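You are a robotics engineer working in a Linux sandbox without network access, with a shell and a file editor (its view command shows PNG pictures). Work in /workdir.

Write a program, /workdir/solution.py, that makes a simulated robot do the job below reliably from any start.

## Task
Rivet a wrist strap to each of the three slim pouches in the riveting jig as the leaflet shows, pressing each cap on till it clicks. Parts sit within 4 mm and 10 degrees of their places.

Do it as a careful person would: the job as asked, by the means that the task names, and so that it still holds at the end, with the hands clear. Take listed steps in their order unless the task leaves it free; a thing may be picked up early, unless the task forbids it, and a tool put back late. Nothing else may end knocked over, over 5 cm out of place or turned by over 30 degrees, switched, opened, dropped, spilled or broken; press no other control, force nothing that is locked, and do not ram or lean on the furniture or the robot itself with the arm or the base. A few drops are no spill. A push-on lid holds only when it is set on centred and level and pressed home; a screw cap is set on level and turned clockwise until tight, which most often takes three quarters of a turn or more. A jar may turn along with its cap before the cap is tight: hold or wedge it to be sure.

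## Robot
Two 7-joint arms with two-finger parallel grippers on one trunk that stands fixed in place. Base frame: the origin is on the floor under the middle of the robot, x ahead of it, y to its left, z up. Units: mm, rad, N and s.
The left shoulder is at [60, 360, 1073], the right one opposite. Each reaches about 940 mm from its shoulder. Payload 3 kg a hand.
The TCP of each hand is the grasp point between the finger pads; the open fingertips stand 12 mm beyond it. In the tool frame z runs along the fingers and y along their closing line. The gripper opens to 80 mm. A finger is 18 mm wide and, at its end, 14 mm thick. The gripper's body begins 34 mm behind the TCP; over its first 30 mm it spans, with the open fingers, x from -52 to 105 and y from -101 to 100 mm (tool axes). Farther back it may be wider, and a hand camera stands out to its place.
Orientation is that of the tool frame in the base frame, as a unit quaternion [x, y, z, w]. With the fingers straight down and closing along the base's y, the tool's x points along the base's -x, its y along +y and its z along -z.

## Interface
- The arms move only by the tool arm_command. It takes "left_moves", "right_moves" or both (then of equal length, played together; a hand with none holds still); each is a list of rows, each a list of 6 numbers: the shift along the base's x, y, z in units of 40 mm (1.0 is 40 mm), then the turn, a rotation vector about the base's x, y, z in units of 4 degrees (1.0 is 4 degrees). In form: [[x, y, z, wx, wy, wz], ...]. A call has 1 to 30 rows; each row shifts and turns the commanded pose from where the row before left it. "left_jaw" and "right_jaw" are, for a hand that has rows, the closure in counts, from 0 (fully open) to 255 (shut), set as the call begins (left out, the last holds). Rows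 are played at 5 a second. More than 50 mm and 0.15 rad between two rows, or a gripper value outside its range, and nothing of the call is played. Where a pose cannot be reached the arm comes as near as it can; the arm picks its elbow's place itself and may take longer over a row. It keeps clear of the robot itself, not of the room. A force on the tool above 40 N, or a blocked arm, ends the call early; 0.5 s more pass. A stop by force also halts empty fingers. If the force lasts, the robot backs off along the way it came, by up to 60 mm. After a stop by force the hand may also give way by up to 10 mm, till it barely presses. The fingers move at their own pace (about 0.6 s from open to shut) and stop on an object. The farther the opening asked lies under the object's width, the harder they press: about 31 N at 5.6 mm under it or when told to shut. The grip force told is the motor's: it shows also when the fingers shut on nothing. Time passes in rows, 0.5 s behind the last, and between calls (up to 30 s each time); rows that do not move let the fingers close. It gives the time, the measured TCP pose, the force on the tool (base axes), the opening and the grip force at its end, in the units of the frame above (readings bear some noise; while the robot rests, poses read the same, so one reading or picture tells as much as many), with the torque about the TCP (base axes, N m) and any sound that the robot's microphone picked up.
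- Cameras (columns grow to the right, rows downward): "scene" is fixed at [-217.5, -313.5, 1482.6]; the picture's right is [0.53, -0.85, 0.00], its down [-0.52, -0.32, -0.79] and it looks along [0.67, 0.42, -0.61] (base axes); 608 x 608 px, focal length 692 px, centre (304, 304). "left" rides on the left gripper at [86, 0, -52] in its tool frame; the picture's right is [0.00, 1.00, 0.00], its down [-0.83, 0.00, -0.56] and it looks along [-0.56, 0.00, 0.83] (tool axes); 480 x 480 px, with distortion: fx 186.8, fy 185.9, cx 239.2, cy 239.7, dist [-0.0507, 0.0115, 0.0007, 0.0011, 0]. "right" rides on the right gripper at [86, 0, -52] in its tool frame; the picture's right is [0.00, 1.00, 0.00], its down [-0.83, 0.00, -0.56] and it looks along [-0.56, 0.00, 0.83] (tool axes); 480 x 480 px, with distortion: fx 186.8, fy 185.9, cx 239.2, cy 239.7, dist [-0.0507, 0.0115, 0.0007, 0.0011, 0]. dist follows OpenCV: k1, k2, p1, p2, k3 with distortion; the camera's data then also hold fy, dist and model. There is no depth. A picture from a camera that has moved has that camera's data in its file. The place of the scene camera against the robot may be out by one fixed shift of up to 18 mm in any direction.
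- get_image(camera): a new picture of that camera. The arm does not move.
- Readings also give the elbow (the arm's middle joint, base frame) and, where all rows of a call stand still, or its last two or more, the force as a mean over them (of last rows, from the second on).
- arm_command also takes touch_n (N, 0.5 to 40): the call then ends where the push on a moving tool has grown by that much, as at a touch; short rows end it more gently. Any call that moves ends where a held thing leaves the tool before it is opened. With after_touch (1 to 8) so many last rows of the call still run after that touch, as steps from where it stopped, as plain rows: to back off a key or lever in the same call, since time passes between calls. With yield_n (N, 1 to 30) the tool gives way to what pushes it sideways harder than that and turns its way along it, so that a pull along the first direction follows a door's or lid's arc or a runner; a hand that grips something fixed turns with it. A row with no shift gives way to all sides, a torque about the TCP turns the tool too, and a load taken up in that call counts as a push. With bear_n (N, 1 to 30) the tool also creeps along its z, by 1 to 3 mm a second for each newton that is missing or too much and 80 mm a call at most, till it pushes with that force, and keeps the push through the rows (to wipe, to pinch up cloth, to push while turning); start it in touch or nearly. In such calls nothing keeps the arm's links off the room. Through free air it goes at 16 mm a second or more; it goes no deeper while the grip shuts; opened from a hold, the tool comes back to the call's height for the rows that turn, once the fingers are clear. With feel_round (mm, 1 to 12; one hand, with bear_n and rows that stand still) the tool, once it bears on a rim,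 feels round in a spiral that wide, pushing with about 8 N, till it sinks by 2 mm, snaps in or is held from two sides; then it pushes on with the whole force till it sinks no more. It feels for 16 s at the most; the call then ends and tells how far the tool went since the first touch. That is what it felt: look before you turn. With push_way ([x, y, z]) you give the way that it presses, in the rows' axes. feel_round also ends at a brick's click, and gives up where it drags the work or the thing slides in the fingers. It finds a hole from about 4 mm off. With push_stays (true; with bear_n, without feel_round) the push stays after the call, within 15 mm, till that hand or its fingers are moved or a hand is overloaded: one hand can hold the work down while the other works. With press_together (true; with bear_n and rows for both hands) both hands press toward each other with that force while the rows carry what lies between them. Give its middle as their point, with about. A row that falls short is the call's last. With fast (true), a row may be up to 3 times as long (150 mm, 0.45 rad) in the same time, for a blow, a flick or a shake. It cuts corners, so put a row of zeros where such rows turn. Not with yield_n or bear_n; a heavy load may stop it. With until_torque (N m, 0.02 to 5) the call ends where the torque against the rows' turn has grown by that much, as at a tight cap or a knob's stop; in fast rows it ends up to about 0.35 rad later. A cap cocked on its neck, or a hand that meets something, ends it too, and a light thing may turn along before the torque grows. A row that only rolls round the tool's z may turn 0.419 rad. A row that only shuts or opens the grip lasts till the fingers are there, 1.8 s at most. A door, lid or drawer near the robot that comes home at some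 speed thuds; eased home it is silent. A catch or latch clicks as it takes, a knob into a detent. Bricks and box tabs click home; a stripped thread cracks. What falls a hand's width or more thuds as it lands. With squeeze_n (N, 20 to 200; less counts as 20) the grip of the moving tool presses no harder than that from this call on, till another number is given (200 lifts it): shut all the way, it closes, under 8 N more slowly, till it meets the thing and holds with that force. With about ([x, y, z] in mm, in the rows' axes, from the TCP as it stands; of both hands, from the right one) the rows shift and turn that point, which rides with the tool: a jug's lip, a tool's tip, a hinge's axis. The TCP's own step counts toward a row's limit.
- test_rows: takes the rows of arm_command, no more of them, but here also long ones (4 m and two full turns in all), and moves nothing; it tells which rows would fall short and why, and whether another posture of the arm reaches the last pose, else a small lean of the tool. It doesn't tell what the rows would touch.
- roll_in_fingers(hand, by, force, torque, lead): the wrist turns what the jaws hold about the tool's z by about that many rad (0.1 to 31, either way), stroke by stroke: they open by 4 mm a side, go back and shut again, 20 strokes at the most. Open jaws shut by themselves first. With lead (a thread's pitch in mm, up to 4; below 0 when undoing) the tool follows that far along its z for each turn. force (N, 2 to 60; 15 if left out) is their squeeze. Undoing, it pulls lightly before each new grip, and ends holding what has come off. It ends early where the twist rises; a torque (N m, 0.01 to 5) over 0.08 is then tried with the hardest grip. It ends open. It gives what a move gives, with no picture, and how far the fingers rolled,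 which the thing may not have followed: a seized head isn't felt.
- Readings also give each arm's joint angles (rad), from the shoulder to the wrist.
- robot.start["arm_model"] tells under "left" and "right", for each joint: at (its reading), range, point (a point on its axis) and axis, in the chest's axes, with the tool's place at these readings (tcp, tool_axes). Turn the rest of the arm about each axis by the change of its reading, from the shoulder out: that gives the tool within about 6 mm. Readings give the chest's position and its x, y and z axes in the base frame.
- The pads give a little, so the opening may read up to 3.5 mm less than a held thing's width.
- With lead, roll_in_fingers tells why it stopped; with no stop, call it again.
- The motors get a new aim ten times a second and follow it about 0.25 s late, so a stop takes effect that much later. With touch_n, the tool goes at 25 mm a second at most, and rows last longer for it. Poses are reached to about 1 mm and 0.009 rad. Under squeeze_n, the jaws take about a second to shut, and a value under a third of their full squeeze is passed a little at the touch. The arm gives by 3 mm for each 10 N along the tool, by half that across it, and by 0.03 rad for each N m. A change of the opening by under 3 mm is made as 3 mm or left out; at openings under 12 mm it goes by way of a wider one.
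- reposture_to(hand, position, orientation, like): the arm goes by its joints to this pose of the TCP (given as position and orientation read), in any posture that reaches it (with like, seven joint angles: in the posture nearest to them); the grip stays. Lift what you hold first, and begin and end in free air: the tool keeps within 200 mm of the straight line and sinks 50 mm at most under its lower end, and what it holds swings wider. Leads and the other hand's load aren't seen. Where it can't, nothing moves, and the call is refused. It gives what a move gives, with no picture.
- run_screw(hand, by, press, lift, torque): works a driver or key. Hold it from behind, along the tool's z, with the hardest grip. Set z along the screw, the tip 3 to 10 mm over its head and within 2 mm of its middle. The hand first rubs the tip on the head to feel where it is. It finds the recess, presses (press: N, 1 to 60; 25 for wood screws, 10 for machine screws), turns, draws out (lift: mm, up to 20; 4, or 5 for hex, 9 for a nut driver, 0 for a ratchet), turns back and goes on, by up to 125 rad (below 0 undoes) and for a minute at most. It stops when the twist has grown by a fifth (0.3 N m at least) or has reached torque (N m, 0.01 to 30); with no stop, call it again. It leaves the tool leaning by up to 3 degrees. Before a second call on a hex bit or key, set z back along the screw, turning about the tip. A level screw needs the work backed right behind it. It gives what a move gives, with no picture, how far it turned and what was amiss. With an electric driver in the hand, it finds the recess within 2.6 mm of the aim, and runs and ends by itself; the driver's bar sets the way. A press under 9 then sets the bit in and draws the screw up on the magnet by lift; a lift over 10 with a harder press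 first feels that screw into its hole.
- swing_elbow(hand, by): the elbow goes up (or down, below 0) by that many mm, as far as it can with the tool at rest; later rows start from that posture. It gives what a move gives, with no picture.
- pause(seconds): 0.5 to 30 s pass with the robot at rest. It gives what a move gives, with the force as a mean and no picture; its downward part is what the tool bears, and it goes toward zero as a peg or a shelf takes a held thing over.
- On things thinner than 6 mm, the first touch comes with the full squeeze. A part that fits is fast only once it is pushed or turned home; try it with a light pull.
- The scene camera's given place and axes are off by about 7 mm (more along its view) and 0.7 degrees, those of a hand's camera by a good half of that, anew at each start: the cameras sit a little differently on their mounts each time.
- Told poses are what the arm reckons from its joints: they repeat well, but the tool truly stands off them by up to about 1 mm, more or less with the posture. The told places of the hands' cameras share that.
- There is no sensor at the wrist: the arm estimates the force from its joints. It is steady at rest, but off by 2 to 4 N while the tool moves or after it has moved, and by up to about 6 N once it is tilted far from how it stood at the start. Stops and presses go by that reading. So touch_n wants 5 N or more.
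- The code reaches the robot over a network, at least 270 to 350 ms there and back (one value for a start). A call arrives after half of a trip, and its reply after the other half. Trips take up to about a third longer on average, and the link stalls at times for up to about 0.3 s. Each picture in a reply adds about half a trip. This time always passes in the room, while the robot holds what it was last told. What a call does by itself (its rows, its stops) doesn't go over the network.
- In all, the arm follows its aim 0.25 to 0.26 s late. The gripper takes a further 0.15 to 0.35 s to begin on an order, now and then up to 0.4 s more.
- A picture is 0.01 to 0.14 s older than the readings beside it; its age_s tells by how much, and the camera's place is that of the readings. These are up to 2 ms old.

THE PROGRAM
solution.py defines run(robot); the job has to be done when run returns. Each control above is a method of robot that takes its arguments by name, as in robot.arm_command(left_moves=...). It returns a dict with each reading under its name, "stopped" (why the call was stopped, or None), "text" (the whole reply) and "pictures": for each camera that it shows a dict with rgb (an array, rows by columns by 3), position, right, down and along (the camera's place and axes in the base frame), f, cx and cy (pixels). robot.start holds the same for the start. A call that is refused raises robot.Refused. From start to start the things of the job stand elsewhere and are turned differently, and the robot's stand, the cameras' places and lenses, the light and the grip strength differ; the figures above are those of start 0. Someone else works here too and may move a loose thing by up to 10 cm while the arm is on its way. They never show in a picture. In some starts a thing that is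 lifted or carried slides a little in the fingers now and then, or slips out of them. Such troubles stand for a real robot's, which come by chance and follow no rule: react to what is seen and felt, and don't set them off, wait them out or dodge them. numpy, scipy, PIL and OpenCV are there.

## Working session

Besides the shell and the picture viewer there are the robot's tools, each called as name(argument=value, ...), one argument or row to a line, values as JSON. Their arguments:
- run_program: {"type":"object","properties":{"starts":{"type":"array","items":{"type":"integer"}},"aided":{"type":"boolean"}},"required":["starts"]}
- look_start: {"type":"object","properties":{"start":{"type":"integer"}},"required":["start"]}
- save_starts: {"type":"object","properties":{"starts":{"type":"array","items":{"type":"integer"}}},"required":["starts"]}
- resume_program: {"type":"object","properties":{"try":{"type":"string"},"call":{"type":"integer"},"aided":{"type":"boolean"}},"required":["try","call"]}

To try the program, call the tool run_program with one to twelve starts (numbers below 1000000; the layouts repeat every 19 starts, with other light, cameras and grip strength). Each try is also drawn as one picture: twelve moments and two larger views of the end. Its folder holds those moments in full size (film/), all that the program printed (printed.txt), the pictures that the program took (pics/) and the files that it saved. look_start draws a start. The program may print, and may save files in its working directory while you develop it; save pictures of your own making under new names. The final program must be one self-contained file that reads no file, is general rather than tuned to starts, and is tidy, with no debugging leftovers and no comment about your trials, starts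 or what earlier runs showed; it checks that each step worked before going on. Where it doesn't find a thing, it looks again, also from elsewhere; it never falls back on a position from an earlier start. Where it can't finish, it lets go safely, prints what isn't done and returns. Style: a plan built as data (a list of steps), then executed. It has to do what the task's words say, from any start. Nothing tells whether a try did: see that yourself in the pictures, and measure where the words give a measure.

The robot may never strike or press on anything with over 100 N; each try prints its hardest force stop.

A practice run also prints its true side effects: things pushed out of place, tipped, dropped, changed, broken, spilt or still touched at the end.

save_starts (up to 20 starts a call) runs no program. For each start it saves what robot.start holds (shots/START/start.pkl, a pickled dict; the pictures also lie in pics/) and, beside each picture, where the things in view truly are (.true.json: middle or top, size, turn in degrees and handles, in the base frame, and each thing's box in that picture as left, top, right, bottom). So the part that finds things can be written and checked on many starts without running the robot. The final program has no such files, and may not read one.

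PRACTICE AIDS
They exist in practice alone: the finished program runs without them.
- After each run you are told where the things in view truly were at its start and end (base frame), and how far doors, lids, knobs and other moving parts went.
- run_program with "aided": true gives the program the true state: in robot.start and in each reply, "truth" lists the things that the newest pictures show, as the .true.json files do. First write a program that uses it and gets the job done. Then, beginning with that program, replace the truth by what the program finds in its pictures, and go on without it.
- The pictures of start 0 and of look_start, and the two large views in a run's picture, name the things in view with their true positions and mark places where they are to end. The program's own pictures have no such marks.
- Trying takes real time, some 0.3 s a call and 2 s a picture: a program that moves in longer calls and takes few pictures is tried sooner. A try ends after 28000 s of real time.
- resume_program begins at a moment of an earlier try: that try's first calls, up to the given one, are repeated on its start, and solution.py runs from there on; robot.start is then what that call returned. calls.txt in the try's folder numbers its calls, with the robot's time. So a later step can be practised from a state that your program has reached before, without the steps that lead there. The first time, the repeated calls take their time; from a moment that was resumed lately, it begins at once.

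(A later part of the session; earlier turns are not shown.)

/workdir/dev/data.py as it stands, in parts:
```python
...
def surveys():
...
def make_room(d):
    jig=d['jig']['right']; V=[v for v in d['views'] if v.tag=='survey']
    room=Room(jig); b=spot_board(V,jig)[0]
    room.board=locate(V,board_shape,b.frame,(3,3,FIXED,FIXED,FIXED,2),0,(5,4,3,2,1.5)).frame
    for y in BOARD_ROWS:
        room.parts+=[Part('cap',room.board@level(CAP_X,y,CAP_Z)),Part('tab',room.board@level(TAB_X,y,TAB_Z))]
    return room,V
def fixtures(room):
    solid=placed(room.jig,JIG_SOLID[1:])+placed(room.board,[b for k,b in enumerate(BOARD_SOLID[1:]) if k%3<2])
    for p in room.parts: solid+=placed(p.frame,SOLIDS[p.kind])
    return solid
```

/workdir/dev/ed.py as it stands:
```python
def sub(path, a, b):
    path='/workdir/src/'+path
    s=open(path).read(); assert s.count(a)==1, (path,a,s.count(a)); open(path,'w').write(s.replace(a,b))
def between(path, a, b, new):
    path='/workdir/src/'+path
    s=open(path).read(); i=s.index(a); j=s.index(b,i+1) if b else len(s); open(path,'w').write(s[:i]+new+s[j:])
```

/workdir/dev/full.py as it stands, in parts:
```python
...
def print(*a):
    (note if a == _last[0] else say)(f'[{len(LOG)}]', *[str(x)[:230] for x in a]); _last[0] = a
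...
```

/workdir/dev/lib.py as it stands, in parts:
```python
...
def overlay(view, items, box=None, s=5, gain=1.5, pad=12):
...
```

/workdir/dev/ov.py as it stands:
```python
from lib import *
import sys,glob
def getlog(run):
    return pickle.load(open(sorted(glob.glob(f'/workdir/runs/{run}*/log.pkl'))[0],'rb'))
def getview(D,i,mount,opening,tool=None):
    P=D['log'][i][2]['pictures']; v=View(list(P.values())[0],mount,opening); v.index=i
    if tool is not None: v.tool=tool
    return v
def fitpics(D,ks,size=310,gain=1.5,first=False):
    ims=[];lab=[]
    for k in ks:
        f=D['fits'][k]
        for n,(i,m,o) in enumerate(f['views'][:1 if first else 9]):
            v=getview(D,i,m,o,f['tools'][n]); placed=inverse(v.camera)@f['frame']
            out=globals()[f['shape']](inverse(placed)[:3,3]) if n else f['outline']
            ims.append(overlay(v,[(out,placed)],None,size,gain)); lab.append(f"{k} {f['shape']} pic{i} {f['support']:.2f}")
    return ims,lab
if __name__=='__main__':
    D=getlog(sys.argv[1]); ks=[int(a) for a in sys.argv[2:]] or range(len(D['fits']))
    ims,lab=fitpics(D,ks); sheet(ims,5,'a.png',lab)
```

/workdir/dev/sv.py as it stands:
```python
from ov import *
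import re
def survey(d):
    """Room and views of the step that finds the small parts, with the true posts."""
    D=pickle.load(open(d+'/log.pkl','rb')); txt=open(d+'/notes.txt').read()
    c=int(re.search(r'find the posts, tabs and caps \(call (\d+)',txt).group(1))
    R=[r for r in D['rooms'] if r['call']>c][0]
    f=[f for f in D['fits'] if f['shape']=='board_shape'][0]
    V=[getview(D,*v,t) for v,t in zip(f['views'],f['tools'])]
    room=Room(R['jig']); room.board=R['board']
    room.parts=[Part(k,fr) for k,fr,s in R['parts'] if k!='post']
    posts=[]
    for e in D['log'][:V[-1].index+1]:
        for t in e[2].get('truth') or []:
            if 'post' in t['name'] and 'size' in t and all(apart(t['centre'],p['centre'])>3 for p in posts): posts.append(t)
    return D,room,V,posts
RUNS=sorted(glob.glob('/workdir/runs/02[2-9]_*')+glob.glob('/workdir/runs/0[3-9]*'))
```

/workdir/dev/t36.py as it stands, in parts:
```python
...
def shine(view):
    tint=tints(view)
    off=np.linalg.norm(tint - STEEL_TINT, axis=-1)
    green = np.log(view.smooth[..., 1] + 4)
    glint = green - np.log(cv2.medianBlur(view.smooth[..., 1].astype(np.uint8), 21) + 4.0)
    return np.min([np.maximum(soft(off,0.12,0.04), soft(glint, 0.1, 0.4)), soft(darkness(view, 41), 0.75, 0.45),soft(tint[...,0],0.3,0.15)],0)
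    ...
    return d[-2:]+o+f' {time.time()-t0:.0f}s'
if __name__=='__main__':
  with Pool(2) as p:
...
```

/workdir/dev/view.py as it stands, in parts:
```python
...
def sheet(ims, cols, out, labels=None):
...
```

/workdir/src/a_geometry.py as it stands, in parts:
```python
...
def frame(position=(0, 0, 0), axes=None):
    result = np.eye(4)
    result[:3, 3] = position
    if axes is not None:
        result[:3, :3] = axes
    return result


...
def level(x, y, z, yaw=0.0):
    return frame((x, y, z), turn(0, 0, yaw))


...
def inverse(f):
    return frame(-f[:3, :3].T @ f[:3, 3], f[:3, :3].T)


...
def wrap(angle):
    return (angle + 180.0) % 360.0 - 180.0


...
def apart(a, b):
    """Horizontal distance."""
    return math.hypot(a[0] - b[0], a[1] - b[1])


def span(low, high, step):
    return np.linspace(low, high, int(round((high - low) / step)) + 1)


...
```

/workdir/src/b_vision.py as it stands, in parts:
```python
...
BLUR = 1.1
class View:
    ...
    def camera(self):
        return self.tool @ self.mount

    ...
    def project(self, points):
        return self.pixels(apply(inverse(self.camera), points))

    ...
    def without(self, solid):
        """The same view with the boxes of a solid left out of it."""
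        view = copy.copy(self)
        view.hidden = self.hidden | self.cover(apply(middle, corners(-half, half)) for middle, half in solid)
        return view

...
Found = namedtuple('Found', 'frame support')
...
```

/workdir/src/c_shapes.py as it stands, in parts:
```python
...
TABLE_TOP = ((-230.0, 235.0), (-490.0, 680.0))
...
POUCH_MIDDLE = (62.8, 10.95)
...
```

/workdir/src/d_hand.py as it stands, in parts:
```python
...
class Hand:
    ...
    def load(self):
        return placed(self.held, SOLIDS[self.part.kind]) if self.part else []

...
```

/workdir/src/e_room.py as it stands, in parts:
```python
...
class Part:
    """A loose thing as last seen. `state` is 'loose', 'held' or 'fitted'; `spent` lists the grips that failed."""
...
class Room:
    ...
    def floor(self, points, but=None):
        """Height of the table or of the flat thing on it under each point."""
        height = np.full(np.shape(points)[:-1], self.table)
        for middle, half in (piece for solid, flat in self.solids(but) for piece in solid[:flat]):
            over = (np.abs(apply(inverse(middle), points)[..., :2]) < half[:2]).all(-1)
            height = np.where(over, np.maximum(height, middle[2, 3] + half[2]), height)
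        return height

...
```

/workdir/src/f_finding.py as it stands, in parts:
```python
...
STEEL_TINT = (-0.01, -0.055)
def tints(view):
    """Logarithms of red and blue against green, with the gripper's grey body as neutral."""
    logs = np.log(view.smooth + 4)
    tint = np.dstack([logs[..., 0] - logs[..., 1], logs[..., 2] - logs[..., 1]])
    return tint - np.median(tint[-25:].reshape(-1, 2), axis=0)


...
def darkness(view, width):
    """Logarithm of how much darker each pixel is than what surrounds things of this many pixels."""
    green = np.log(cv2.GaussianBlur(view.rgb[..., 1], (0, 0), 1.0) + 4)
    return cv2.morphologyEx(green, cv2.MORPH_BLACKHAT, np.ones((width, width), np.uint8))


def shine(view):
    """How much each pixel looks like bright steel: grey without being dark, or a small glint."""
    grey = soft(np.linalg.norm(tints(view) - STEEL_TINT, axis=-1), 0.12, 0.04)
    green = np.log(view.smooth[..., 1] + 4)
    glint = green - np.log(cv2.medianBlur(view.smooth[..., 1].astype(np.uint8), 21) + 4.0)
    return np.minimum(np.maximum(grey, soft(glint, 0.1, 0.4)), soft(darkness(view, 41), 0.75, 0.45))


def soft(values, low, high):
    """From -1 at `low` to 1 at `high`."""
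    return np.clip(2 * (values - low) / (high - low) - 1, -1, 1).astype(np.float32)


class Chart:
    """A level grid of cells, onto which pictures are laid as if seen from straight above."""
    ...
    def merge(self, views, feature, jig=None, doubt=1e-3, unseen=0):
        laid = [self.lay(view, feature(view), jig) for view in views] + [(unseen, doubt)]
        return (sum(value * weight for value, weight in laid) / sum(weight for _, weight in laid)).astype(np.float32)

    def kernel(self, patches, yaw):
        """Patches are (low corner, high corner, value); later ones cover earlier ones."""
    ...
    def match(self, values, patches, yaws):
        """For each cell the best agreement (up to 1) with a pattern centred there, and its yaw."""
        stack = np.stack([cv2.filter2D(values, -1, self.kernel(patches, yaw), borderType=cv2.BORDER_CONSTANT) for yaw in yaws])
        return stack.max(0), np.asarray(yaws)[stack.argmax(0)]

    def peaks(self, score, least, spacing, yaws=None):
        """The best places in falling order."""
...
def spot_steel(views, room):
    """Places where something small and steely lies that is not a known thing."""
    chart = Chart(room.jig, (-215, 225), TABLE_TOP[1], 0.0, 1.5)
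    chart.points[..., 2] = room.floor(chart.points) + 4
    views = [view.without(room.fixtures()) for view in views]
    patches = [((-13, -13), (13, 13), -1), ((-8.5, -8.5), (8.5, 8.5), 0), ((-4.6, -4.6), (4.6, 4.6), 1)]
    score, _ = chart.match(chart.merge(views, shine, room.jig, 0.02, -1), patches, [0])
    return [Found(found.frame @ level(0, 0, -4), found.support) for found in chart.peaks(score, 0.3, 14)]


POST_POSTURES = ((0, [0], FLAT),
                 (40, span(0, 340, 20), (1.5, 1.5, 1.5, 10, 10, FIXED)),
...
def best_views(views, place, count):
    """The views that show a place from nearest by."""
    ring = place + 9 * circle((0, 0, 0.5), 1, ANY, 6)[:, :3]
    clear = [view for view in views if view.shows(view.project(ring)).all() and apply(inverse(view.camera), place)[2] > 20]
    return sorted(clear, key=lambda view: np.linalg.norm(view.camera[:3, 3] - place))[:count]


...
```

```bash
cd /workdir/dev && cat > mkset.py <<'E'
from sv import *
from data import surveys, make_room
out=[]
for d in RUNS:
    D,room,V,posts=survey(d); out.append((d[-2:],room,V,posts))
for s,d in surveys().items():
    room,V=make_room(d)
    for t in d['seen']:
        c=t['centre']
        if 'pouch' in t['name']: room.parts.append(Part('pouch',level(c[0],c[1],room.table,wrap(t['yaw']+180))@level(-POUCH_MIDDLE[0],-POUCH_MIDDLE[1],0)))
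    out.append((f'o{s}',room,V,[t for t in d['seen'] if 'post' in t['name']]))
for _,room,V,_ in out:
    for v in V: v.rgb=v.rgb.astype(np.uint8); v.smooth=v.blurred=None; v.truth=None
pickle.dump(out,open('/workdir/tmp/postset.pkl','wb')); print(len(out))
E
python mkset.py; cat > t37.py <<'E'
from lib import *
import sys
from multiprocessing import Pool
SET=pickle.load(open('/workdir/tmp/postset.pkl','rb'))
def prep(V):
    for v in V:
        v.rgb=v.rgb.astype(np.float32); v.smooth,v.blurred=(cv2.GaussianBlur(v.rgb,(0,0),b) for b in (0.7,BLUR))
def oddness(view,W=31,k=3.0,sc=0.25):
    logs=np.log(view.smooth+4)-np.log(cv2.medianBlur(view.smooth.astype(np.uint8),W)+4.0)
    light=logs.mean(-1); tint=np.linalg.norm(logs-light[...,None],axis=-1)
    return np.tanh(np.hypot(np.maximum(light,0),k*tint)/sc).astype(np.float32)
def steely(view,W=31):
    logs=np.log(view.smooth+4); back=np.log(cv2.medianBlur(view.smooth.astype(np.uint8),W)+4.0)
    tint=tints(view); d=logs-back
    bt=tint-np.dstack([d[...,0]-d[...,1],d[...,2]-d[...,1]])
    a,b=np.linalg.norm(tint-STEEL_TINT,axis=-1),np.linalg.norm(bt-STEEL_TINT,axis=-1)
    grey=(b-a)/(0.6*b+0.03); glint=d.mean(-1)/0.4
    return np.clip(np.minimum(np.maximum(grey,glint),(d.mean(-1)+0.5)/0.25),0,1).astype(np.float32)
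def sectors(chart,values,kth,r=11,h=3,c=4.6):
    centre=cv2.filter2D(values,-1,2*chart.kernel([((-c,-c),(c,c),1)],0))
    ring=np.sort([cv2.filter2D(values,-1,2*chart.kernel([((r-h,-4),(r+h,4),1)],y)) for y in span(0,330,30)],0)
    return centre-ring[-kth:].mean(0)
def variants(room,V):
    chart=Chart(room.jig,(-215,225),TABLE_TOP[1],0.0,1.5); chart.points[...,2]=room.floor(chart.points)+4
    V=[v.without(room.fixtures()) for v in V]
    old=chart.merge(V,shine,room.jig,0.02,-1); st=chart.merge(V,steely,room.jig,0.02,0); od=chart.merge(V,oddness,room.jig,0.02,0)
    P=[((-13,-13),(13,13),-1),((-8.5,-8.5),(8.5,8.5),0),((-4.6,-4.6),(4.6,4.6),1)]
    return chart,dict(old=chart.match(old,P,[0])[0],old4=sectors(chart,old/2,4),st4=sectors(chart,st,4),st2=sectors(chart,st,2),st8=sectors(chart,st,8),od4=sectors(chart,od,4),mix=sectors(chart,(st+old/2)/2,4),mix2=sectors(chart,(st+od)/2,4))
def one(k):
    name,room,V,posts=SET[k]; prep(V); chart,S=variants(room,V); res={}
    for n,score in S.items():
        F=chart.peaks(score,0.02,14); T=[any(apart(p['centre'],f.frame[:3,3])<8 for p in posts) for f in F]
        fp=[f.support for f,t in zip(F,T) if not t]
        res[n]=[(name,p['tilt'],*([(sum(not t for t in T[:i]),f.support) for i,f in enumerate(F) if apart(p['centre'],f.frame[:3,3])<8]+[(12,0)])[0],fp[0] if fp else 0) for p in posts]
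    return res
if __name__=='__main__':
    with Pool(2) as p: R=p.map(one,range(len(SET)))
    for n in R[0]:
        a=[x for r in R for x in r[n]]
        print(n,len(a),'first',sum(x[2]==0 for x in a),'medT %.2f medF %.2f'%(np.median([x[3] for x in a]),np.median([x[4] for x in a])),[f'{x[0]}:{x[1]}:{x[2]}' for x in a if x[2]>0][:22])
E
time python t37.py
```

```text
bash:  5881 Killed                     python mkset.py
Traceback (most recent call last):
  File "/workdir/dev/t37.py", line 4, in <module>
    SET=pickle.load(open('/workdir/tmp/postset.pkl','rb'))
                    ~~~~^^^^^^^^^^^^^^^^^^^^^^^^^^^^^^^^^
FileNotFoundError: [Errno 2] No such file or directory: '/workdir/tmp/postset.pkl'

real	0m0.681s
user	0m0.604s
sys	0m0.123s
```

```bash
cd /workdir/dev && free -m | head -2; df -h /workdir | tail -1; mkdir -p ../tmp/postset; cat > mkset.py <<'E'
from sv import *
def save(name,room,V,posts):
    for v in V: v.rgb=v.rgb.astype(np.uint8); v.smooth=v.blurred=None; v.truth=None
    pickle.dump((name,room,V,posts),open(f'/workdir/tmp/postset/{name}.pkl','wb'))
import os
for d in RUNS:
    name=d.split('start')[-1]
    if os.path.exists(f'/workdir/tmp/postset/{name}.pkl') or not os.path.exists(d+'/log.pkl'): continue
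    D,room,V,posts=survey(d); del D
    if posts: save(name,room,V,posts)
if len(sys.argv)>1:
  from data import surveys, make_room
  for s,d in surveys().items():
    room,V=make_room(d)
    for t in d['seen']:
        c=t['centre']
        if 'pouch' in t['name']: room.parts.append(Part('pouch',level(c[0],c[1],room.table,wrap(t['yaw']+180))@level(-POUCH_MIDDLE[0],-POUCH_MIDDLE[1],0)))
    save(f'o{s}',room,V,[t for t in d['seen'] if 'post' in t['name']])
E
python mkset.py; python mkset.py old; sed -i "s#^SET=.*#SET=sorted(_g.glob('/workdir/tmp/postset/*.pkl'))#; s#name,room,V,posts=SET\[k\]#name,room,V,posts=pickle.load(open(SET[k],'rb'))#; s#^import sys#import sys, glob as _g#" t37.py; time python t37.py
```

```text
               total        used        free      shared  buff/cache   available
Mem:            3987         338        3593          13         273        3648
/dev/vda        252G  3.9G   78G   5% /
old 111 first 92 medT 0.72 medF 0.55 ['58:0:1', '63:0:1', '63:0:1', '67:0:3', '68:0:5', '68:109:8', '68:0:1', '71:0:1', '72:40:1', '74:109:1', '75:0:12', '75:0:9', '75:0:12', 'o11:109:2', 'o15:40:2', 'o17:109:4', 'o23:109:1', 'o29:0:3', 'o4:109:9']
old4 111 first 100 medT 0.64 medF 0.36 ['63:0:1', '67:0:1', '68:0:1', '68:109:2', '68:0:1', '75:0:12', '75:0:3', '75:0:12', 'o29:0:1', 'o4:109:2', 'o6:0:1']
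st4 111 first 87 medT 0.58 medF 0.43 ['40:109:1', '42:109:1', '53:40:8', '62:109:6', '63:0:3', '66:0:1', '68:0:1', '68:109:4', '68:0:1', '72:40:2', '74:109:1', '75:0:12', '75:0:1', '75:0:12', 'o11:109:3', 'o15:40:12', 'o17:109:3', 'o19:0:1', 'o2:109:1', 'o23:109:2', 'o29:0:2', 'o4:109:7']
st2 111 first 89 medT 0.56 medF 0.41 ['40:109:1', '42:109:1', '53:40:4', '62:109:3', '63:0:3', '66:0:1', '68:0:1', '68:109:3', '68:0:1', '72:40:2', '75:0:12', '75:0:12', 'o11:109:1', 'o15:40:12', 'o17:109:3', 'o19:0:1', 'o2:109:1', 'o23:109:1', 'o4:109:2', 'o5:109:1', 'o6:0:6', 'o9:0:2']
st8 111 first 83 medT 0.62 medF 0.50 ['40:109:2', '42:109:1', '53:40:12', '62:109:12', '63:0:4', '63:0:3', '66:0:1', '67:0:1', '68:0:1', '68:109:5', '68:0:1', '72:40:9', '74:109:4', '75:0:12', '75:0:1', '75:0:12', 'o11:109:4', 'o15:40:12', 'o17:109:6', 'o17:0:1', 'o19:0:1', 'o2:109:2']
od4 111 first 78 medT 0.47 medF 0.35 ['40:109:12', '40:0:9', '42:109:12', '53:40:12', '62:109:12', '63:0:1', '66:0:9', '67:0:12', '68:0:6', '68:109:12', '72:40:12', '74:109:12', '75:0:1', '75:0:12', '75:0:12', 'o11:0:12', 'o11:109:12', 'o12:0:1', 'o15:40:12', 'o15:0:1', 'o17:109:12', 'o18:0:12']
mix 111 first 96 medT 0.61 medF 0.36 ['63:0:1', '67:0:1', '68:0:1', '68:109:2', '68:0:1', '75:0:12', '75:0:1', '75:0:12', 'o11:109:1', 'o15:40:1', 'o17:109:1', 'o19:0:1', 'o29:0:1', 'o4:109:3', 'o6:0:1']
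mix2 111 first 89 medT 0.52 medF 0.32 ['40:109:9', '42:109:7', '53:40:12', '62:109:12', '67:0:1', '68:109:4', '72:40:12', '74:109:12', '75:0:2', '75:0:1', '75:0:12', 'o11:109:8', 'o15:40:12', 'o17:109:12', 'o19:0:2', 'o2:109:12', 'o21:109:12', 'o23:109:12', 'o29:0:12', 'o4:109:12', 'o5:109:12', 'o6:0:3']
real	0m47.296s
user	1m22.075s
sys	0m4.262s
```

```bash
cd /workdir/dev && python - <<'E'
from lib import *
name,room,V,posts=pickle.load(open('/workdir/tmp/postset/75.pkl','rb'))
ims=[]
for v in V[1:3]+V[-1:]:
    ims.append(Image.fromarray(v.rgb))
sheet(ims,3,'a.png',['']*3)
for p in posts:
    c=np.array(p['centre'],float)
    for v in best_views(V,c,3):
        u,w=v.project(c-(0,0,4)).round().astype(int); print(c,round(np.linalg.norm(v.camera[:3,3]-c)),u,w,v.rgb[w-3:w+4,u-3:u+4].reshape(-1,3).mean(0),np.median(v.rgb[w-15:w+16,u-15:u+16].reshape(-1,3),0),np.median(v.rgb[-25:].reshape(-1,3),0))
E
```

```text
[732. -26. 747.] 229 212 275 [181.76 177.35 154.1 ] [157. 170. 148.] [255. 254. 252.]
[732. -26. 747.] 254 337 273 [232.67 232.78 206.71] [233. 252. 220.] [255. 255. 255.]
[732. -26. 747.] 386 214 345 [130.98 148.86 132.1 ] [151. 176. 157.] [203. 209. 206.]
[623. -91. 756.] 165 301 188 [236.29 223.92 202.86] [246. 229. 187.] [255. 255. 255.]
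[623. -91. 756.] 187 123 192 [218.35 210.55 190.9 ] [181. 175. 141.] [255. 254. 252.]
[623. -91. 756.] 281 278 315 [189.67 175.49 148.63] [208. 206. 178.] [255. 255. 253.]
[601.  82. 747.] 176 329 158 [244.71 246.24 233.73] [254. 255. 245.] [255. 254. 252.]
[601.  82. 747.] 277 283 300 [ 97.35 106.24  92.35] [119. 141. 123.] [203. 209. 206.]
[601.  82. 747.] 345 402 296 [183.04 185.33 159.94] [237. 253. 225.] [255. 255. 253.]
```

View /workdir/tmp/a.png

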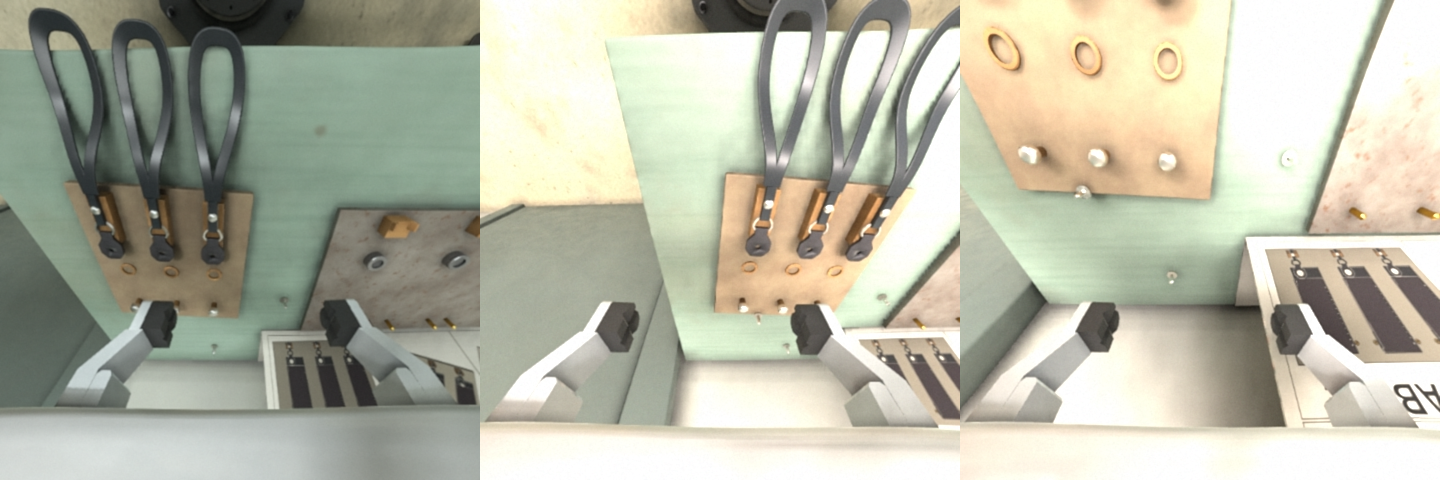

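```bash
cd /workdir/dev && python - <<'E'
s=open('t37.py').read()
i=s.index("    P=[((-13"); j=s.index("def one")
s=s[:i]+'''    def dev(view):
        logs=np.log(view.smooth+4)-np.log(cv2.medianBlur(view.smooth.astype(np.uint8),31)+4.0)
        return np.tanh(np.linalg.norm(logs,axis=-1)/0.2).astype(np.float32)
    def edge(view):
        g=np.log(view.smooth+4); m=np.hypot(cv2.Sobel(g,-1,1,0),cv2.Sobel(g,-1,0,1)).max(-1)/8
        return np.tanh(m/0.04).astype(np.float32)
    def shine2(view):
        burnt=cv2.medianBlur(view.smooth[...,1].astype(np.uint8),31)>225
        return np.where(burnt,2*edge(view)-1,shine(view))
    o=sectors(chart,old/2,4); d=sectors(chart,chart.merge(V,dev,room.jig,0.02,0),3); e=sectors(chart,chart.merge(V,edge,room.jig,0.02,0),3,r=12,h=2.5,c=5.5)
    b=sectors(chart,chart.merge(V,shine2,room.jig,0.02,-1)/2,4)
    return chart,dict(o=o,e=e,d=d,b=b,oe=np.maximum(o,0.8*e),ope=(o+e)/2,ope2=(o+0.5*e)/1.5,o3=sectors(chart,old/2,3),o2=sectors(chart,old/2,2))
'''+s[j:]
open('t37.py','w').write(s)
E
python t37.py
```

```text
o 111 first 100 medT 0.64 medF 0.36 ['63:0:1', '67:0:1', '68:0:1', '68:109:2', '68:0:1', '75:0:12', '75:0:3', '75:0:12', 'o29:0:1', 'o4:109:2', 'o6:0:1']
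e 111 first 31 medT 0.29 medF 0.34 ['40:109:12', '40:0:1', '40:0:12', '42:0:1', '42:0:1', '42:109:12', '45:0:1', '53:40:12', '53:0:1', '58:0:3', '58:0:12', '62:0:1', '62:109:12', '63:0:12', '63:0:2', '63:0:2', '66:0:12', '67:0:1', '67:0:12', '68:0:12', '68:109:12', '68:0:1']
d 111 first 13 medT 0.28 medF 0.40 ['40:109:12', '40:0:1', '40:0:12', '42:0:2', '42:109:12', '45:0:2', '45:0:1', '53:40:12', '53:0:2', '53:0:2', '58:0:7', '58:0:6', '62:0:3', '62:109:12', '62:0:3', '63:0:12', '63:0:3', '63:0:12', '66:0:2', '66:0:2', '66:0:12', '67:0:12']
b 111 first 100 medT 0.64 medF 0.36 ['63:0:1', '67:0:1', '68:0:1', '68:109:2', '68:0:1', '75:0:12', '75:0:12', '75:0:2', 'o29:0:1', 'o4:109:2', 'o6:0:1']
oe 111 first 100 medT 0.64 medF 0.36 ['63:0:1', '67:0:1', '68:0:1', '68:109:2', '68:0:1', '75:0:12', '75:0:4', '75:0:3', 'o29:0:1', 'o4:109:2', 'o6:0:1']
ope 111 first 102 medT 0.45 medF 0.25 ['67:0:2', '75:0:2', '75:0:12', '75:0:4', 'o11:109:1', 'o15:40:1', 'o18:0:1', 'o29:0:3', 'o6:0:1']
ope2 111 first 105 medT 0.51 medF 0.26 ['67:0:1', '68:109:1', '75:0:3', '75:0:4', '75:0:8', 'o29:0:3']
o3 111 first 100 medT 0.62 medF 0.35 ['63:0:1', '67:0:1', '68:0:1', '68:109:2', '68:0:1', '75:0:12', '75:0:3', '75:0:12', 'o29:0:1', 'o4:109:1', 'o6:0:1']
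o2 111 first 100 medT 0.60 medF 0.30 ['63:0:2', '67:0:1', '68:0:1', '68:109:2', '68:0:1', '75:0:12', '75:0:1', '75:0:12', 'o29:0:1', 'o4:109:1', 'o6:0:2']
```

```bash
cd /workdir/dev && python - <<'E'
from ed import *
between('f_finding.py',"def shine(view):","def soft(",'''def shine(view):
    """How much each pixel looks like steel: grey without being dark, or a small glint; more so at an edge."""
    grey = soft(np.linalg.norm(tints(view) - STEEL_TINT, axis=-1), 0.12, 0.04)
    logs = np.log(view.smooth + 4)
    glint = logs[..., 1] - np.log(cv2.medianBlur(view.smooth[..., 1].astype(np.uint8), 21) + 4.0)
    edge = np.hypot(cv2.Sobel(logs, -1, 1, 0), cv2.Sobel(logs, -1, 0, 1)).max(-1)
    return np.minimum(np.maximum(grey, soft(glint, 0.1, 0.4)), soft(darkness(view, 41), 0.75, 0.45)) + np.tanh(edge / 0.32)


''')
between('f_finding.py',"    patches = [((-13, -13), (13, 13), -1)","POST_POSTURES =",'''    values = chart.merge(views, shine, room.jig, 0.02, -1)
    middle = chart.match(values, [((-4.6, -4.6), (4.6, 4.6), 1)], [0])[0]
    around = np.sort([chart.match(values, [((8.5, -4), (14, 4), 1)], [yaw])[0] for yaw in span(0, 330, 30)], axis=0)
    return [Found(found.frame @ level(0, 0, -4), found.support) for found in chart.peaks(middle - around[-3:].mean(0), 0.2, 14)]


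''')
E
cat > t38.py <<'E'
exec(open('t37.py').read().split('def oddness')[0])
def one(k):
    name,room,V,posts=pickle.load(open(SET[k],'rb')); prep(V)
    F=spot_steel(V,room); T=[any(apart(p['centre'],f.frame[:3,3])<8 for p in posts) for f in F]
    fp=[f.support for f,t in zip(F,T) if not t]
    return [(name,p['tilt'],*([(sum(not t for t in T[:i]),f.support) for i,f in enumerate(F) if apart(p['centre'],f.frame[:3,3])<8]+[(12,0)])[0],fp[0] if fp else 0,len(fp)) for p in posts]
if __name__=='__main__':
    with Pool(2) as p: a=[x for r in p.map(one,range(len(SET))) for x in r]
    print(len(a),'first',sum(x[2]==0 for x in a),'medT %.2f medF %.2f'%(np.median([x[3] for x in a]),np.median([x[4] for x in a])),[f'{x[0]}:{x[1]}:{x[2]}' for x in a if x[2]>0],np.sort([x[3] for x in a])[:12],np.mean([x[5] for x in a]))
E
python t38.py; cd ..;  grep -v '^  #\|^  fit' runs/023_start74/notes.txt | awk '/lay a pouch over the left/{p=1} p' | cut -c1-120 | uniq | awk '/^height/{printf "%s(%s %s) ", $3,$5,$6; next} {print}' | tr -d '[]' | head -50 | cut -c1-900
```

```text
111 first 102 medT 0.77 medF 0.39 ['63:0:1', '67:0:1', '68:0:1', '68:109:1', '75:0:6', '75:0:5', '75:0:12', 'o29:0:2', 'o6:0:1'] [0.   0.22 0.24 0.35 0.36 0.38 0.39 0.41 0.41 0.43 0.47 0.47] 7.972972972972973
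== lay a pouch over the left post (call 168)
grip pouch 409.28 388.51 739.92 left Grip(pose=array(465.32, 386.26, 754.92, -13.56,   0.  ), opening=68, width=46.5
6.1(0.78 0.52) 5.7(0.78 0.78) 5.7(0.98 1.18) 5.7(0.98 0.78) 5.8( 0.89) 5.9( 0.86) 5.3(1.88 0.08) 5.3(1.88 0.28) 6.3(-0.45 -0.35) 6.3(-0.2 -0.5) 5.0( 2.24) 5.1( 2.14) 5.3(1.22 1.71) 5.2(1.42 1.71) 6.0(-0.16 -0.75) 5.4( 0.41) 4.9(2.38 0.54) 5.1(2.51 1.18) 6.0(-0.41 1.14) 5.8(0.02 0.64) 221 lay a pouch over the left post: the pouch does not sit in the fingers as it should
== lay a pouch over the left post (call 221)
examined pouch 512.28 376.77 739.92 -> 572.82 385.01 739.92 180 0 0.9431818181818182
grip pouch 572.82 385.01 739.92 left Grip(pose=array( 517.8 ,  374.2 ,  754.92, -180.15,    0.  ), opening=68, width
-0.3( 0.68) == lay a pouch over the middle post (call 247)
grip pouch 436.31 474.66 739.92 left Grip(pose=array(491.12, 486.51, 754.92,   0.94,   0.  ), opening=68, width=46.5
10.9(0.6 0.53) 10.2(-0.59 0.68) 9.9(0.3 0.04) 9.5(1.1 1.54) 9.5(-0.48 -0.02) 8.2(1.12 0.22) 8.2(-0.21 1.57) 7.8(-0.17 -0.37) 5.4(1.26 0.94) 5.5(1.96 0.64) 5.7(-1.47 0.5) 5.7(-1.13 0.17) 9.3(-0.42 -0.36) 9.3(0.17 1.23) 9.6( 0.22) 9.2(1.55 0.6) 9.0(-0.11 0.13) 8.3( 1.17) 9.4(-0.25 1.03) 1.7( 0.03) == lay a pouch over the right post (call 319)
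grip pouch 506.87 615.03 739.92 left Grip(pose=array(562.67, 620.55, 754.92,  -5.62,   0.  ), opening=68, width=46.5
2.3( 0.92) 2.3( 0.91) 5.9( 0.26) 4.1( 0.06) 3.5( 0.02) 3.7(-0.5 -0.84) 11.8( 0.34) 8.1(-0.38 -0.32) 8.1( 1.48) 11.0(-0.52 1.2) 7.8(-0.43 -0.9) 11.5(1.27 0.2) 11.0(-0.93 0.67) 11.7( 0.68) 11.8(-0.42 -0.25) 11.9(-0.22 -1.85) 11.7(0.53 0.09) 11.8(-1.42 0.15) 11.8( 1.18) 12.1(-0.52 0.95) 11.7(-1.4 -0.83) 11.6( 2.3) 12.0(-1.3 0.15) 11.3(0.29 0.34) 10.6(-0.9 0.41) 11.5(-0.14 -0.69) 11.6(1.06 1.01) 10.4(-1. 0.51) 11.5( 0.76) 11.7(-0.12 1.2) 11.3(-0.74 -1.39) 11.4(0.98 0.4) 4.6(-1.68 -0.07) 3.8(-1.38 -0.37) 433 lay a pouch over the right post: the pouch does not go over its post
== lay a pouch over the right post (call 433)
examined pouch 347.64  64.53 739.92 -> 334.63 125.44 739.92 -90 0 1.0
grip pouch 334.63 125.44 739.92 left Grip(pose=array(345.89,  70.5 , 754.92, -89.68,   0.  ), opening=68, width=46.5
-0.4( 0.2) == lay a strap tab over the left post (call 456)
grip tab 506.39 -89.77 760.92 left Grip(pose=array(505.39, -89.77, 773.52,  -0.01,   0.  ), opening=32, width=20.8, 
8.1( 0.7) 8.5(-0.28 -0.35) 8.4(-0.38 -0.14) 0.2(0.12 0.95) == lay a strap tab over the middle post (call 479)
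grip tab  506.38 -139.77  760.92 right Grip(pose=array( 505.38, -139.77,  773.52,   -0.01,    0.  ), opening=32, wid
8.0(0.46 0.43) 8.1(0.35 0.53) 7.9(0.16 0.33) -0.1(-0.24 2.03) == lay a strap tab over the right post (call 503)
grip tab  506.38 -189.77  760.92 right Grip(pose=array( 505.38, -189.77,  773.52,   -0.01,    0.  ), opening=32, wid
-0.0( 0.31) == set a cap on the left post (call 517)
grip cap 602.19 -89.78 758.92 left Grip(pose=array(602.19, -89.78, 771.72,  -0.  ,   0.  ), opening=26, width=11.7, 
3.1( 0.03) 2.6(0.33 0.09) 3.2(-0.17 -1.11) 2.5(0.63 0.09) 3.3(-0.47 -0.81) 3.1( 1.93) 3.0(0.23 0.69) 3.0( 0.03) -0.2(1.53 0.49) == press the left cap till it clicks (call 557)
press touch 48.10379102099478
pressed True 6.0 -1.3  1.1 12.7
== set a cap on the middle post (call 565)
grip cap  602.18 -139.78  758.92 right Grip(pose=array( 602.18, -139.78,  771.72,    0.  ,    0.  ), opening=26, wid
2.1(-0.22 -0.16) 2.5(-0.62 1.01) 2.3(0.68 0.21) 2.3(0.98 1.31) 2.6(-1.32 0.31) 2.3( 1.88) 2.3(-0.52 1.71) 2.3(-0.22 -1.39) 2.4(1.38 0.81) 2.3(-1.02 1.21) 2.0(-0.19 0.61) 2.2( 0.01) 2.3(0.61 0.) 2.3(1.21 0.9) 2.0(-0.09 0.) 2.1( 0.81) 2.2(-0.09 1.3) 2.3(-0.29 -0.49) 2.1(1.59 1.2) 2.0(-1.29 1.01) 2.3( 0.2) 2.2(-0.3 1.15) 2.5( 0.7) 2.2(1.6 1.45) 2.4(-0.3 0.35) 2.2( 1.37) 2.2(-0. 1.35) 2.3(-0. -1.05) 2.4(1.57 0.45) 2.3(-1.3 0.76) 673 set a cap on the middle post: the cap does not go onto its post
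== set a cap on the middle post (call 673)
examined cap 367.79  14.07 739.92 -> 365.45  15.08 738.82 -1 0 0.830520628042063
grip cap 365.45  15.08 738.82 right Grip(pose=array(365.45,  15.08, 751.62,   0.  ,   0.  ), opening=26, width=11.7,
1.4(0.32 0.25) == press the middle cap till it clicks (call 696)
press touch 50.403791020994845
pressed False 13.5 -4.9  3.1 33.6
710 press the middle cap till it clicks: the cap did not click
== press the middle cap till it clicks (call 710)
press touch 50.10379102099478
pressed False 13.5 -6.   2.6 32.4
723 press the middle cap till it clicks: the cap did not click
== press the middle cap till it clicks (call 723)
press touch 50.00379102099487
pressed False 13.5 -7.3  3.9 32. 
736 press the middle cap till it clicks: the cap did not click
== press the middle cap till it clicks (call 736)
press touch 50.2037910209948
pressed False 13.5 -3.2  2.6 35.3
749 press the middle cap till it clicks: the cap did not click
== press the middle cap till it clicks (call 749)
press touch 50.10379102099478
pressed False 13.5 -6.2  4.1 35.2
```

```bash
cd /workdir/dev && cat > tr2.py <<'E'
from ov import *
D=getlog(sys.argv[1]); a,b=int(sys.argv[2]),int(sys.argv[3]); words=sys.argv[4].split(',')
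only=len(sys.argv)>5
for i in range(a,b):
    n,kw,r=D['log'][i]
    if n!='arm_command' or (only and 'touch_n' not in kw): continue
    h='right' if 'right_moves' in kw else 'left'; p=np.array(r[h+'_position']); o=f"{i} {p.round(1)} F{np.round(r[h+'_force']).astype(int)} w{r[h+'_gripper_width']} {kw.get('touch_n','')}"
    for t in r.get('truth') or []:
        if any(w in t['name'] for w in words) and 'size' in t and apart(t['centre'],p)<(70 if 'post' in t['name'] else 30): o+=f" |{t['name'][-4:]} {np.array(t['centre']).astype(int)} y{t['yaw']:.0f} t{t['tilt']}"
    print(o)
E
python tr2.py 023_start74 178 200 pouch,post; python tr2.py 023_start74 328 350 pouch,post; grep -n 'fit' ../runs/023_start74/notes.txt | grep 'lambda' | cut -c1-150
```

```text
178 [526.4 270.2 782.3] F[0 1 6] w45.7  |ouch [534 270 778] y0 t2 |post [470 260 763] y-106 t2
179 [526.3 270.6 771.3] F[ 1 -1  3] w46.1 5 |ouch [534 271 767] y0 t11 |post [469 260 764] y-105 t1
180 [526.3 270.8 771. ] F[-1 -1  2] w46.1 7 |ouch [534 271 767] y0 t11 |post [469 260 764] y-105 t3
181 [525.1 270.3 780.4] F[-1 -1 -2] w46.1  |ouch [533 270 776] y0 t11 |post [469 260 764] y-106 t0
182 [525.7 271.5 780.4] F[-1 -1 -2] w46.1  |ouch [533 271 776] y0 t11 |post [469 260 764] y-106 t0
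183 [526.5 271.2 771. ] F[-1  0  2] w46.1 5 |ouch [534 271 767] y0 t11 |post [469 260 764] y-106 t1
184 [526.5 270.8 771. ] F[-1 -1  2] w46.1 7 |ouch [534 271 767] y0 t11 |post [469 260 764] y-106 t1
185 [526.1 270.9 780.3] F[ 0 -1  0] w46.1  |ouch [534 271 776] y0 t11 |post [469 260 764] y-105 t0
186 [525.5 269.9 780.1] F[-1 -1  0] w46.1  |ouch [534 270 776] y0 t11 |post [469 260 764] y-105 t0
187 [526.3 269.8 771.2] F[0 0 2] w46.1 5 |ouch [534 270 767] y0 t11 |post [469 260 764] y-105 t1
188 [526.3 269.9 771.2] F[ 0 -1  3] w46.1 7 |ouch [534 270 767] y0 t11 |post [469 260 764] y-105 t1
189 [524.9 269.9 780.1] F[-1  0  0] w46.1  |ouch [533 270 776] y0 t11 |post [470 260 764] y-105 t0
190 [526.3 270.5 780. ] F[ 0 -1 -1] w46.1  |ouch [534 270 776] y0 t11 |post [470 260 764] y-105 t0
191 [527.4 270.1 770.6] F[0 0 2] w46.1 5 |ouch [535 270 766] y0 t11 |post [469 260 764] y-105 t1
192 [527.4 270.3 770.6] F[0 0 3] w46.1 7 |ouch [535 270 766] y0 t11 |post [469 260 764] y-105 t1
193 [526.3 270.8 781. ] F[-1  0  0] w46.1  |ouch [534 271 777] y0 t11 |post [469 260 764] y-104 t0
194 [525.5 269.8 779.2] F[0 0 1] w46.1  |ouch [534 270 775] y0 t11 |post [469 260 764] y-104 t0
195 [525.1 269.7 771.5] F[-1 -1  0] w46.1 5 |ouch [533 270 767] y0 t12 |post [469 260 764] y-104 t1
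196 [525.3 269.9 771.4] F[ 0 -1  1] w46.1 7 |ouch [533 270 767] y0 t12 |post [469 260 764] y-104 t1
197 [524.4 270.1 780.3] F[-1 -1  0] w46.1  |ouch [532 270 776] y0 t12 |post [469 260 764] y-104 t0
198 [526.8 270.1 779.9] F[ 0 -1  0] w46.1  |ouch [535 270 776] y0 t11 |post [469 260 764] y-104 t0
199 [527.7 269.6 770.5] F[0 0 1] w46.1 5 |ouch [536 270 766] y0 t11 |post [469 260 764] y-104 t0
329 [524.9  81.4 781.6] F[0 0 1] w45.7  |post [470  70 764] y140 t0 |ouch [533  81 778] y180 t3
330 [525.3  79.1 775.7] F[-2  1  0] w45.7  |post [470  70 764] y140 t0 |ouch [533  79 772] y180 t3
331 [525.7  79.7 764.5] F[-2  0  0] w45.7 5 |post [470  71 764] y139 t1 |ouch [533  80 761] y180 t0
332 [525.8  79.7 764. ] F[-2  0  1] w45.7 7 |post [471  71 764] y138 t1 |ouch [533  80 761] y180 t0
333 [525.3  81.2 776.7] F[ 0  0 -1] w45.7  |post [470  70 764] y137 t0 |ouch [533  81 774] y180 t0
334 [525.3  79.6 776.6] F[-2  1  1] w45.7  |post [470  70 764] y137 t0 |ouch [533  80 773] y180 t2
335 [525.5  78.9 765.9] F[-1  0  3] w45.7 5 |post [470  70 764] y137 t0 |ouch [533  79 763] y180 t2
336 [525.3  78.9 764.1] F[-1  1  3] w45.7 7 |post [470  70 764] y137 t0 |ouch [533  79 761] y180 t0
337 [525.7  79.5 775.2] F[-3  1  0] w45.7  |post [470  70 764] y136 t0 |ouch [533  79 772] y180 t0
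338 [524.5  79.7 776.4] F[-2  1 -1] w45.7  |post [470  70 764] y136 t0 |ouch [532  80 774] y180 t0
339 [525.2  79.2 763.8] F[-2 -1  0] w45.7 5 |post [470  70 764] y136 t0 |ouch [533  79 761] y180 t0
340 [524.7  79.3 763.8] F[-1 -1  1] w45.7 7 |post [470  70 764] y136 t0 |ouch [532  79 761] y-180 t0
341 [524.7  79.4 776. ] F[-2  0 -1] w45.7  |post [470  70 764] y136 t0 |ouch [532  79 773] y-180 t1
342 [525.4  80.6 775.3] F[-1  0 -1] w45.7  |post [470  70 764] y136 t0 |ouch [533  80 773] y-180 t1
343 [525.7  79.9 771.2] F[ 0  0 -2] w45.7 5 |post [470  70 764] y136 t0 |ouch [533  80 768] y180 t5
344 [525.4  80.8 775.1] F[-1  0 -2] w45.7  |post [470  70 764] y136 t0 |ouch [533  81 772] y180 t4
345 [524.6  79.3 776.3] F[-1  0 -2] w45.7  |post [470  70 764] y136 t0 |ouch [532  79 773] y180 t4
346 [524.9  79.4 768.2] F[ 0 -1  0] w45.7 5 |post [470  71 764] y136 t0 |ouch [532  79 765] y180 t4
347 [524.5  79.3 775.6] F[-2  0  0] w45.7  |post [470  71 764] y136 t0 |ouch [532  79 773] y179 t4
348 [525.8  79.9 776.8] F[-1  0  0] w45.7  |post [470  71 764] y136 t0 |ouch [533  80 773] y180 t4
349 [526.7  79.8 768.1] F[-2  0  3] w45.7 5 |post [471  70 764] y135 t5 |ouch [534  80 765] y180 t4
259:  fit107 <lambda> pics [176] at [487.24 262.75 777.91] yaw 0.0 lean 0.2 moved [ 0.22  1.88 -0.43] support 0.45
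334:  fit109 <lambda> pics [220] at [490.44 257.08 778.1 ] yaw -0.2 lean 0.3 moved [ 3.5  -2.91  0.2 ] support 0.21
362:  fit116 <lambda> pics [240] at [487.57 262.88 777.72] yaw -0.2 lean 0.4 moved [ 0.17  2.43 -0.52] support 0.83
382:  fit120 <lambda> pics [255] at [486.98 166.83 778.04] yaw 0.5 lean 0.4 moved [ 0.4   1.95 -0.26] support 0.86
449:  fit122 <lambda> pics [291] at [488.1  164.31 781.15] yaw 1.0 lean 1.7 moved [ 1.33 -0.6   3.32] support 0.54
512:  fit126 <lambda> pics [328] at [487.43  71.79 781.38] yaw 0.3 lean 2.4 moved [0.18 1.95 2.95] support 0.92
580:  fit128 <lambda> pics [365] at [485.54  70.41 781.16] yaw 0.4 lean 5.2 moved [-0.28 -0.01  0.54] support 0.87
645:  fit130 <lambda> pics [399] at [488.41  69.44 779.26] yaw 0.3 lean 5.6 moved [ 1.6   0.03 -0.34] support 0.89
733:  fit137 <lambda> pics [449] at [486.61  71.38 779.52] yaw 0.7 lean 0.6 moved [ 0.12  1.13 -0.09] support 0.85
```

```bash
cd /workdir && grep -B4 'examined pouch' runs/023_start74/notes.txt | head -16 | cut -c1-150; grep 'pouch_shape' runs/023_start74/notes.txt | sed -n 7,9p | cut -c1-150; grep -h 'examined pouch' runs/02[23]*/notes.txt | awk '{printf "%.2f ", $NF}'; echo; cd dev; python tr2.py 023_start74 256 318 pouch,post only | cut -c1-130
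```

```text
  fit0 pouch_shape pics [17] at [409.27 388.46 739.92] yaw -13.4 lean 0.0 moved [-1.66 -0.67  0.  ] support 0.55
  fit1 pouch_shape pics [17] at [536.99 380.3  739.92] yaw 166.4 lean 0.0 moved [-1.14 -0.15  0.  ] support 0.80
  fit2 flap_shape pics [17] at [409.28 388.51 739.92] yaw -13.6 lean 0.0 moved [ 0.01  0.05 -0.  ] support 1.00
  fit3 flap_shape pics [17] at [536.98 380.29 739.92] yaw 166.5 lean 0.0 moved [-0.01 -0.    0.  ] support 1.00
examined pouch [474.53 384.78 739.92] -> [409.28 388.51 739.92] -14 0 1.0
--
  fit4 pouch_shape pics [19] at [506.88 615.04 739.92] yaw -5.6 lean 0.0 moved [ 1.77 -0.53  0.  ] support 0.58
  fit5 pouch_shape pics [19] at [634.11 624.21 739.92] yaw 173.9 lean 0.0 moved [ 1.83 -0.47  0.  ] support 0.50
  fit6 flap_shape pics [19] at [506.87 615.03 739.92] yaw -5.6 lean 0.0 moved [-0.01 -0.    0.  ] support 0.61
  fit7 flap_shape pics [19] at [634.01 624.06 739.92] yaw 174.3 lean 0.0 moved [-0.1  -0.15  0.  ] support 0.42
examined pouch [568.69 620.12 739.92] -> [506.87 615.03 739.92] -6 0 0.6111111111111112
--
  fit8 pouch_shape pics [21] at [436.27 474.64 739.92] yaw 1.2 lean 0.0 moved [-0.56  0.62  0.  ] support 0.60
  fit9 pouch_shape pics [21] at [561.38 498.82 739.92] yaw -178.8 lean 0.0 moved [-0.12 -1.91  0.  ] support 0.56
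  fit10 flap_shape pics [21] at [436.31 474.66 739.92] yaw 0.9 lean 0.0 moved [ 0.04  0.02 -0.  ] support 1.00
  fit11 flap_shape pics [21] at [561.39 498.92 739.92] yaw -178.9 lean 0.0 moved [ 0.01  0.09 -0.  ] support 0.54
  fit105 pouch_shape pics [169] at [409.61 388.68 739.92] yaw -13.9 lean 0.0 moved [ 0.32  0.17 -0.  ] support 0.51
  fit110 pouch_shape pics [230] at [450.65 363.81 739.92] yaw -0.2 lean 0.0 moved [ 1.08 -1.47  0.  ] support 0.53
  fit111 pouch_shape pics [230] at [572.85 385.05 739.92] yaw 179.7 lean 0.0 moved [-2.13 -3.22  0.  ] support 0.76
0.84 0.81 0.99 0.94 0.71 0.73 0.86 0.88 0.90 0.91 0.90 0.95 0.83 0.71 0.88 0.85 0.45 0.47 0.62 0.69 0.80 0.81 0.93 0.92 0.92 0.99 0.94 0.97 0.97 0.88 0.95 1.00 0.84 1.00 0.96 0.48 0.88 0.95 0.86 1.00 0.84 0.92 0.93 0.91 0.43 0.82 0.95 0.88 0.45 0.41 0.40 0.52 0.98 0.83 0.77 0.38 0.83 1.00 0.61 1.00 0.94 1.00 0.80 0.85 0.74 
258 [525.7 176.  776.2] F[-1  1  1] w45.7 5 |ouch [533 176 772] y-180 t0 |post [470 165 764] y-48 t1
261 [524.7 175.6 775.1] F[ 0  0 -1] w45.7 5 |ouch [532 176 771] y180 t2 |post [470 165 764] y-48 t0
264 [525.4 175.6 775.1] F[0 0 1] w45.7 5 |ouch [533 176 771] y-180 t2 |post [470 165 764] y-48 t1
267 [526.2 177.1 774.7] F[-2 -1  1] w45.7 5 |ouch [534 177 771] y-180 t2 |post [470 165 764] y-48 t0
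270 [524.7 175.1 774.7] F[-2 -1  4] w45.7 5 |ouch [532 175 771] y180 t2 |post [470 165 764] y-48 t1
273 [526.3 175.7 773.2] F[-1  0  0] w45.7 5 |ouch [534 176 769] y180 t3 |post [470 165 764] y-48 t0
276 [525.  176.6 773.3] F[1 1 2] w45.7 5 |ouch [533 177 769] y180 t3 |post [470 165 764] y-48 t1
279 [525.  175.1 772.8] F[1 0 4] w45.7 5 |ouch [533 175 769] y-180 t3 |post [470 165 764] y-48 t1
282 [526.5 176.  770.4] F[1 2 3] w45.7 5 |ouch [534 176 767] y179 t5 |post [470 165 764] y-49 t1
283 [527.2 175.7 770.5] F[1 1 2] w45.7 7 |ouch [535 175 767] y179 t5 |post [470 165 764] y-49 t1
286 [523.7 176.  770.7] F[-2  0  1] w45.7 5 |ouch [531 176 767] y180 t5 |post [470 165 764] y-49 t1
287 [524.1 175.7 770.5] F[-1  1  1] w45.7 7 |ouch [532 176 767] y180 t6 |post [470 165 764] y-49 t0
290 [542.1 175.  792.9] F[0 0 0] w45.7 10 |ouch [550 175 789] y180 t5
294 [523.5 174.6 770.5] F[ 1 -1  1] w45.7 5 |ouch [531 175 767] y179 t6 |post [470 165 764] y-49 t0
297 [524.1 175.8 770.7] F[2 1 1] w45.7 5 |ouch [532 176 767] y179 t5 |post [470 165 764] y-49 t1
300 [524.1 174.9 770.9] F[-1  0  3] w45.7 5 |ouch [532 175 767] y179 t5 |post [470 165 764] y-49 t1
303 [525.4 175.6 770.6] F[-2  0  2] w45.7 5 |ouch [533 176 767] y179 t5 |post [470 165 764] y-49 t1
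306 [523.8 174.7 770.5] F[0 1 3] w45.7 5 |ouch [531 174 767] y179 t5 |post [470 165 764] y-49 t1
309 [525.  174.2 769.9] F[-2 -1  1] w45.7 5 |ouch [533 174 766] y179 t5 |post [470 166 764] y-49 t0
312 [523.7 175.6 770.7] F[-2 -1  1] w45.7 5 |ouch [531 175 767] y179 t5 |post [470 166 764] y-49 t1
315 [523.8 173.4 763.6] F[-2 -1  1] w45.7 5 |ouch [531 173 761] y179 t0 |post [469 165 764] y-49 t1
```

```bash
cd /workdir/dev && cat > t39.py <<'E'
from ov import *
D=getlog(sys.argv[1]); ims=[];lab=[]
for k in map(int,sys.argv[2:]):
    f=D['fits'][k]; v=getview(D,*f['views'][0],f['tools'][0]); g=D['fits'][k-1]
    ims.append(overlay(v,[(f['outline'],inverse(v.camera)@f['frame']),(g['outline'],inverse(v.camera)@g['frame'])],None,470,1.6)); lab.append(f"{k} {f['support']:.2f} {g['support']:.2f} {g['frame'][:2,3]}")
sheet(ims,3,'a.png',lab)
E
python t39.py 023_start74 116 120 122
```

```text
(no output)
```

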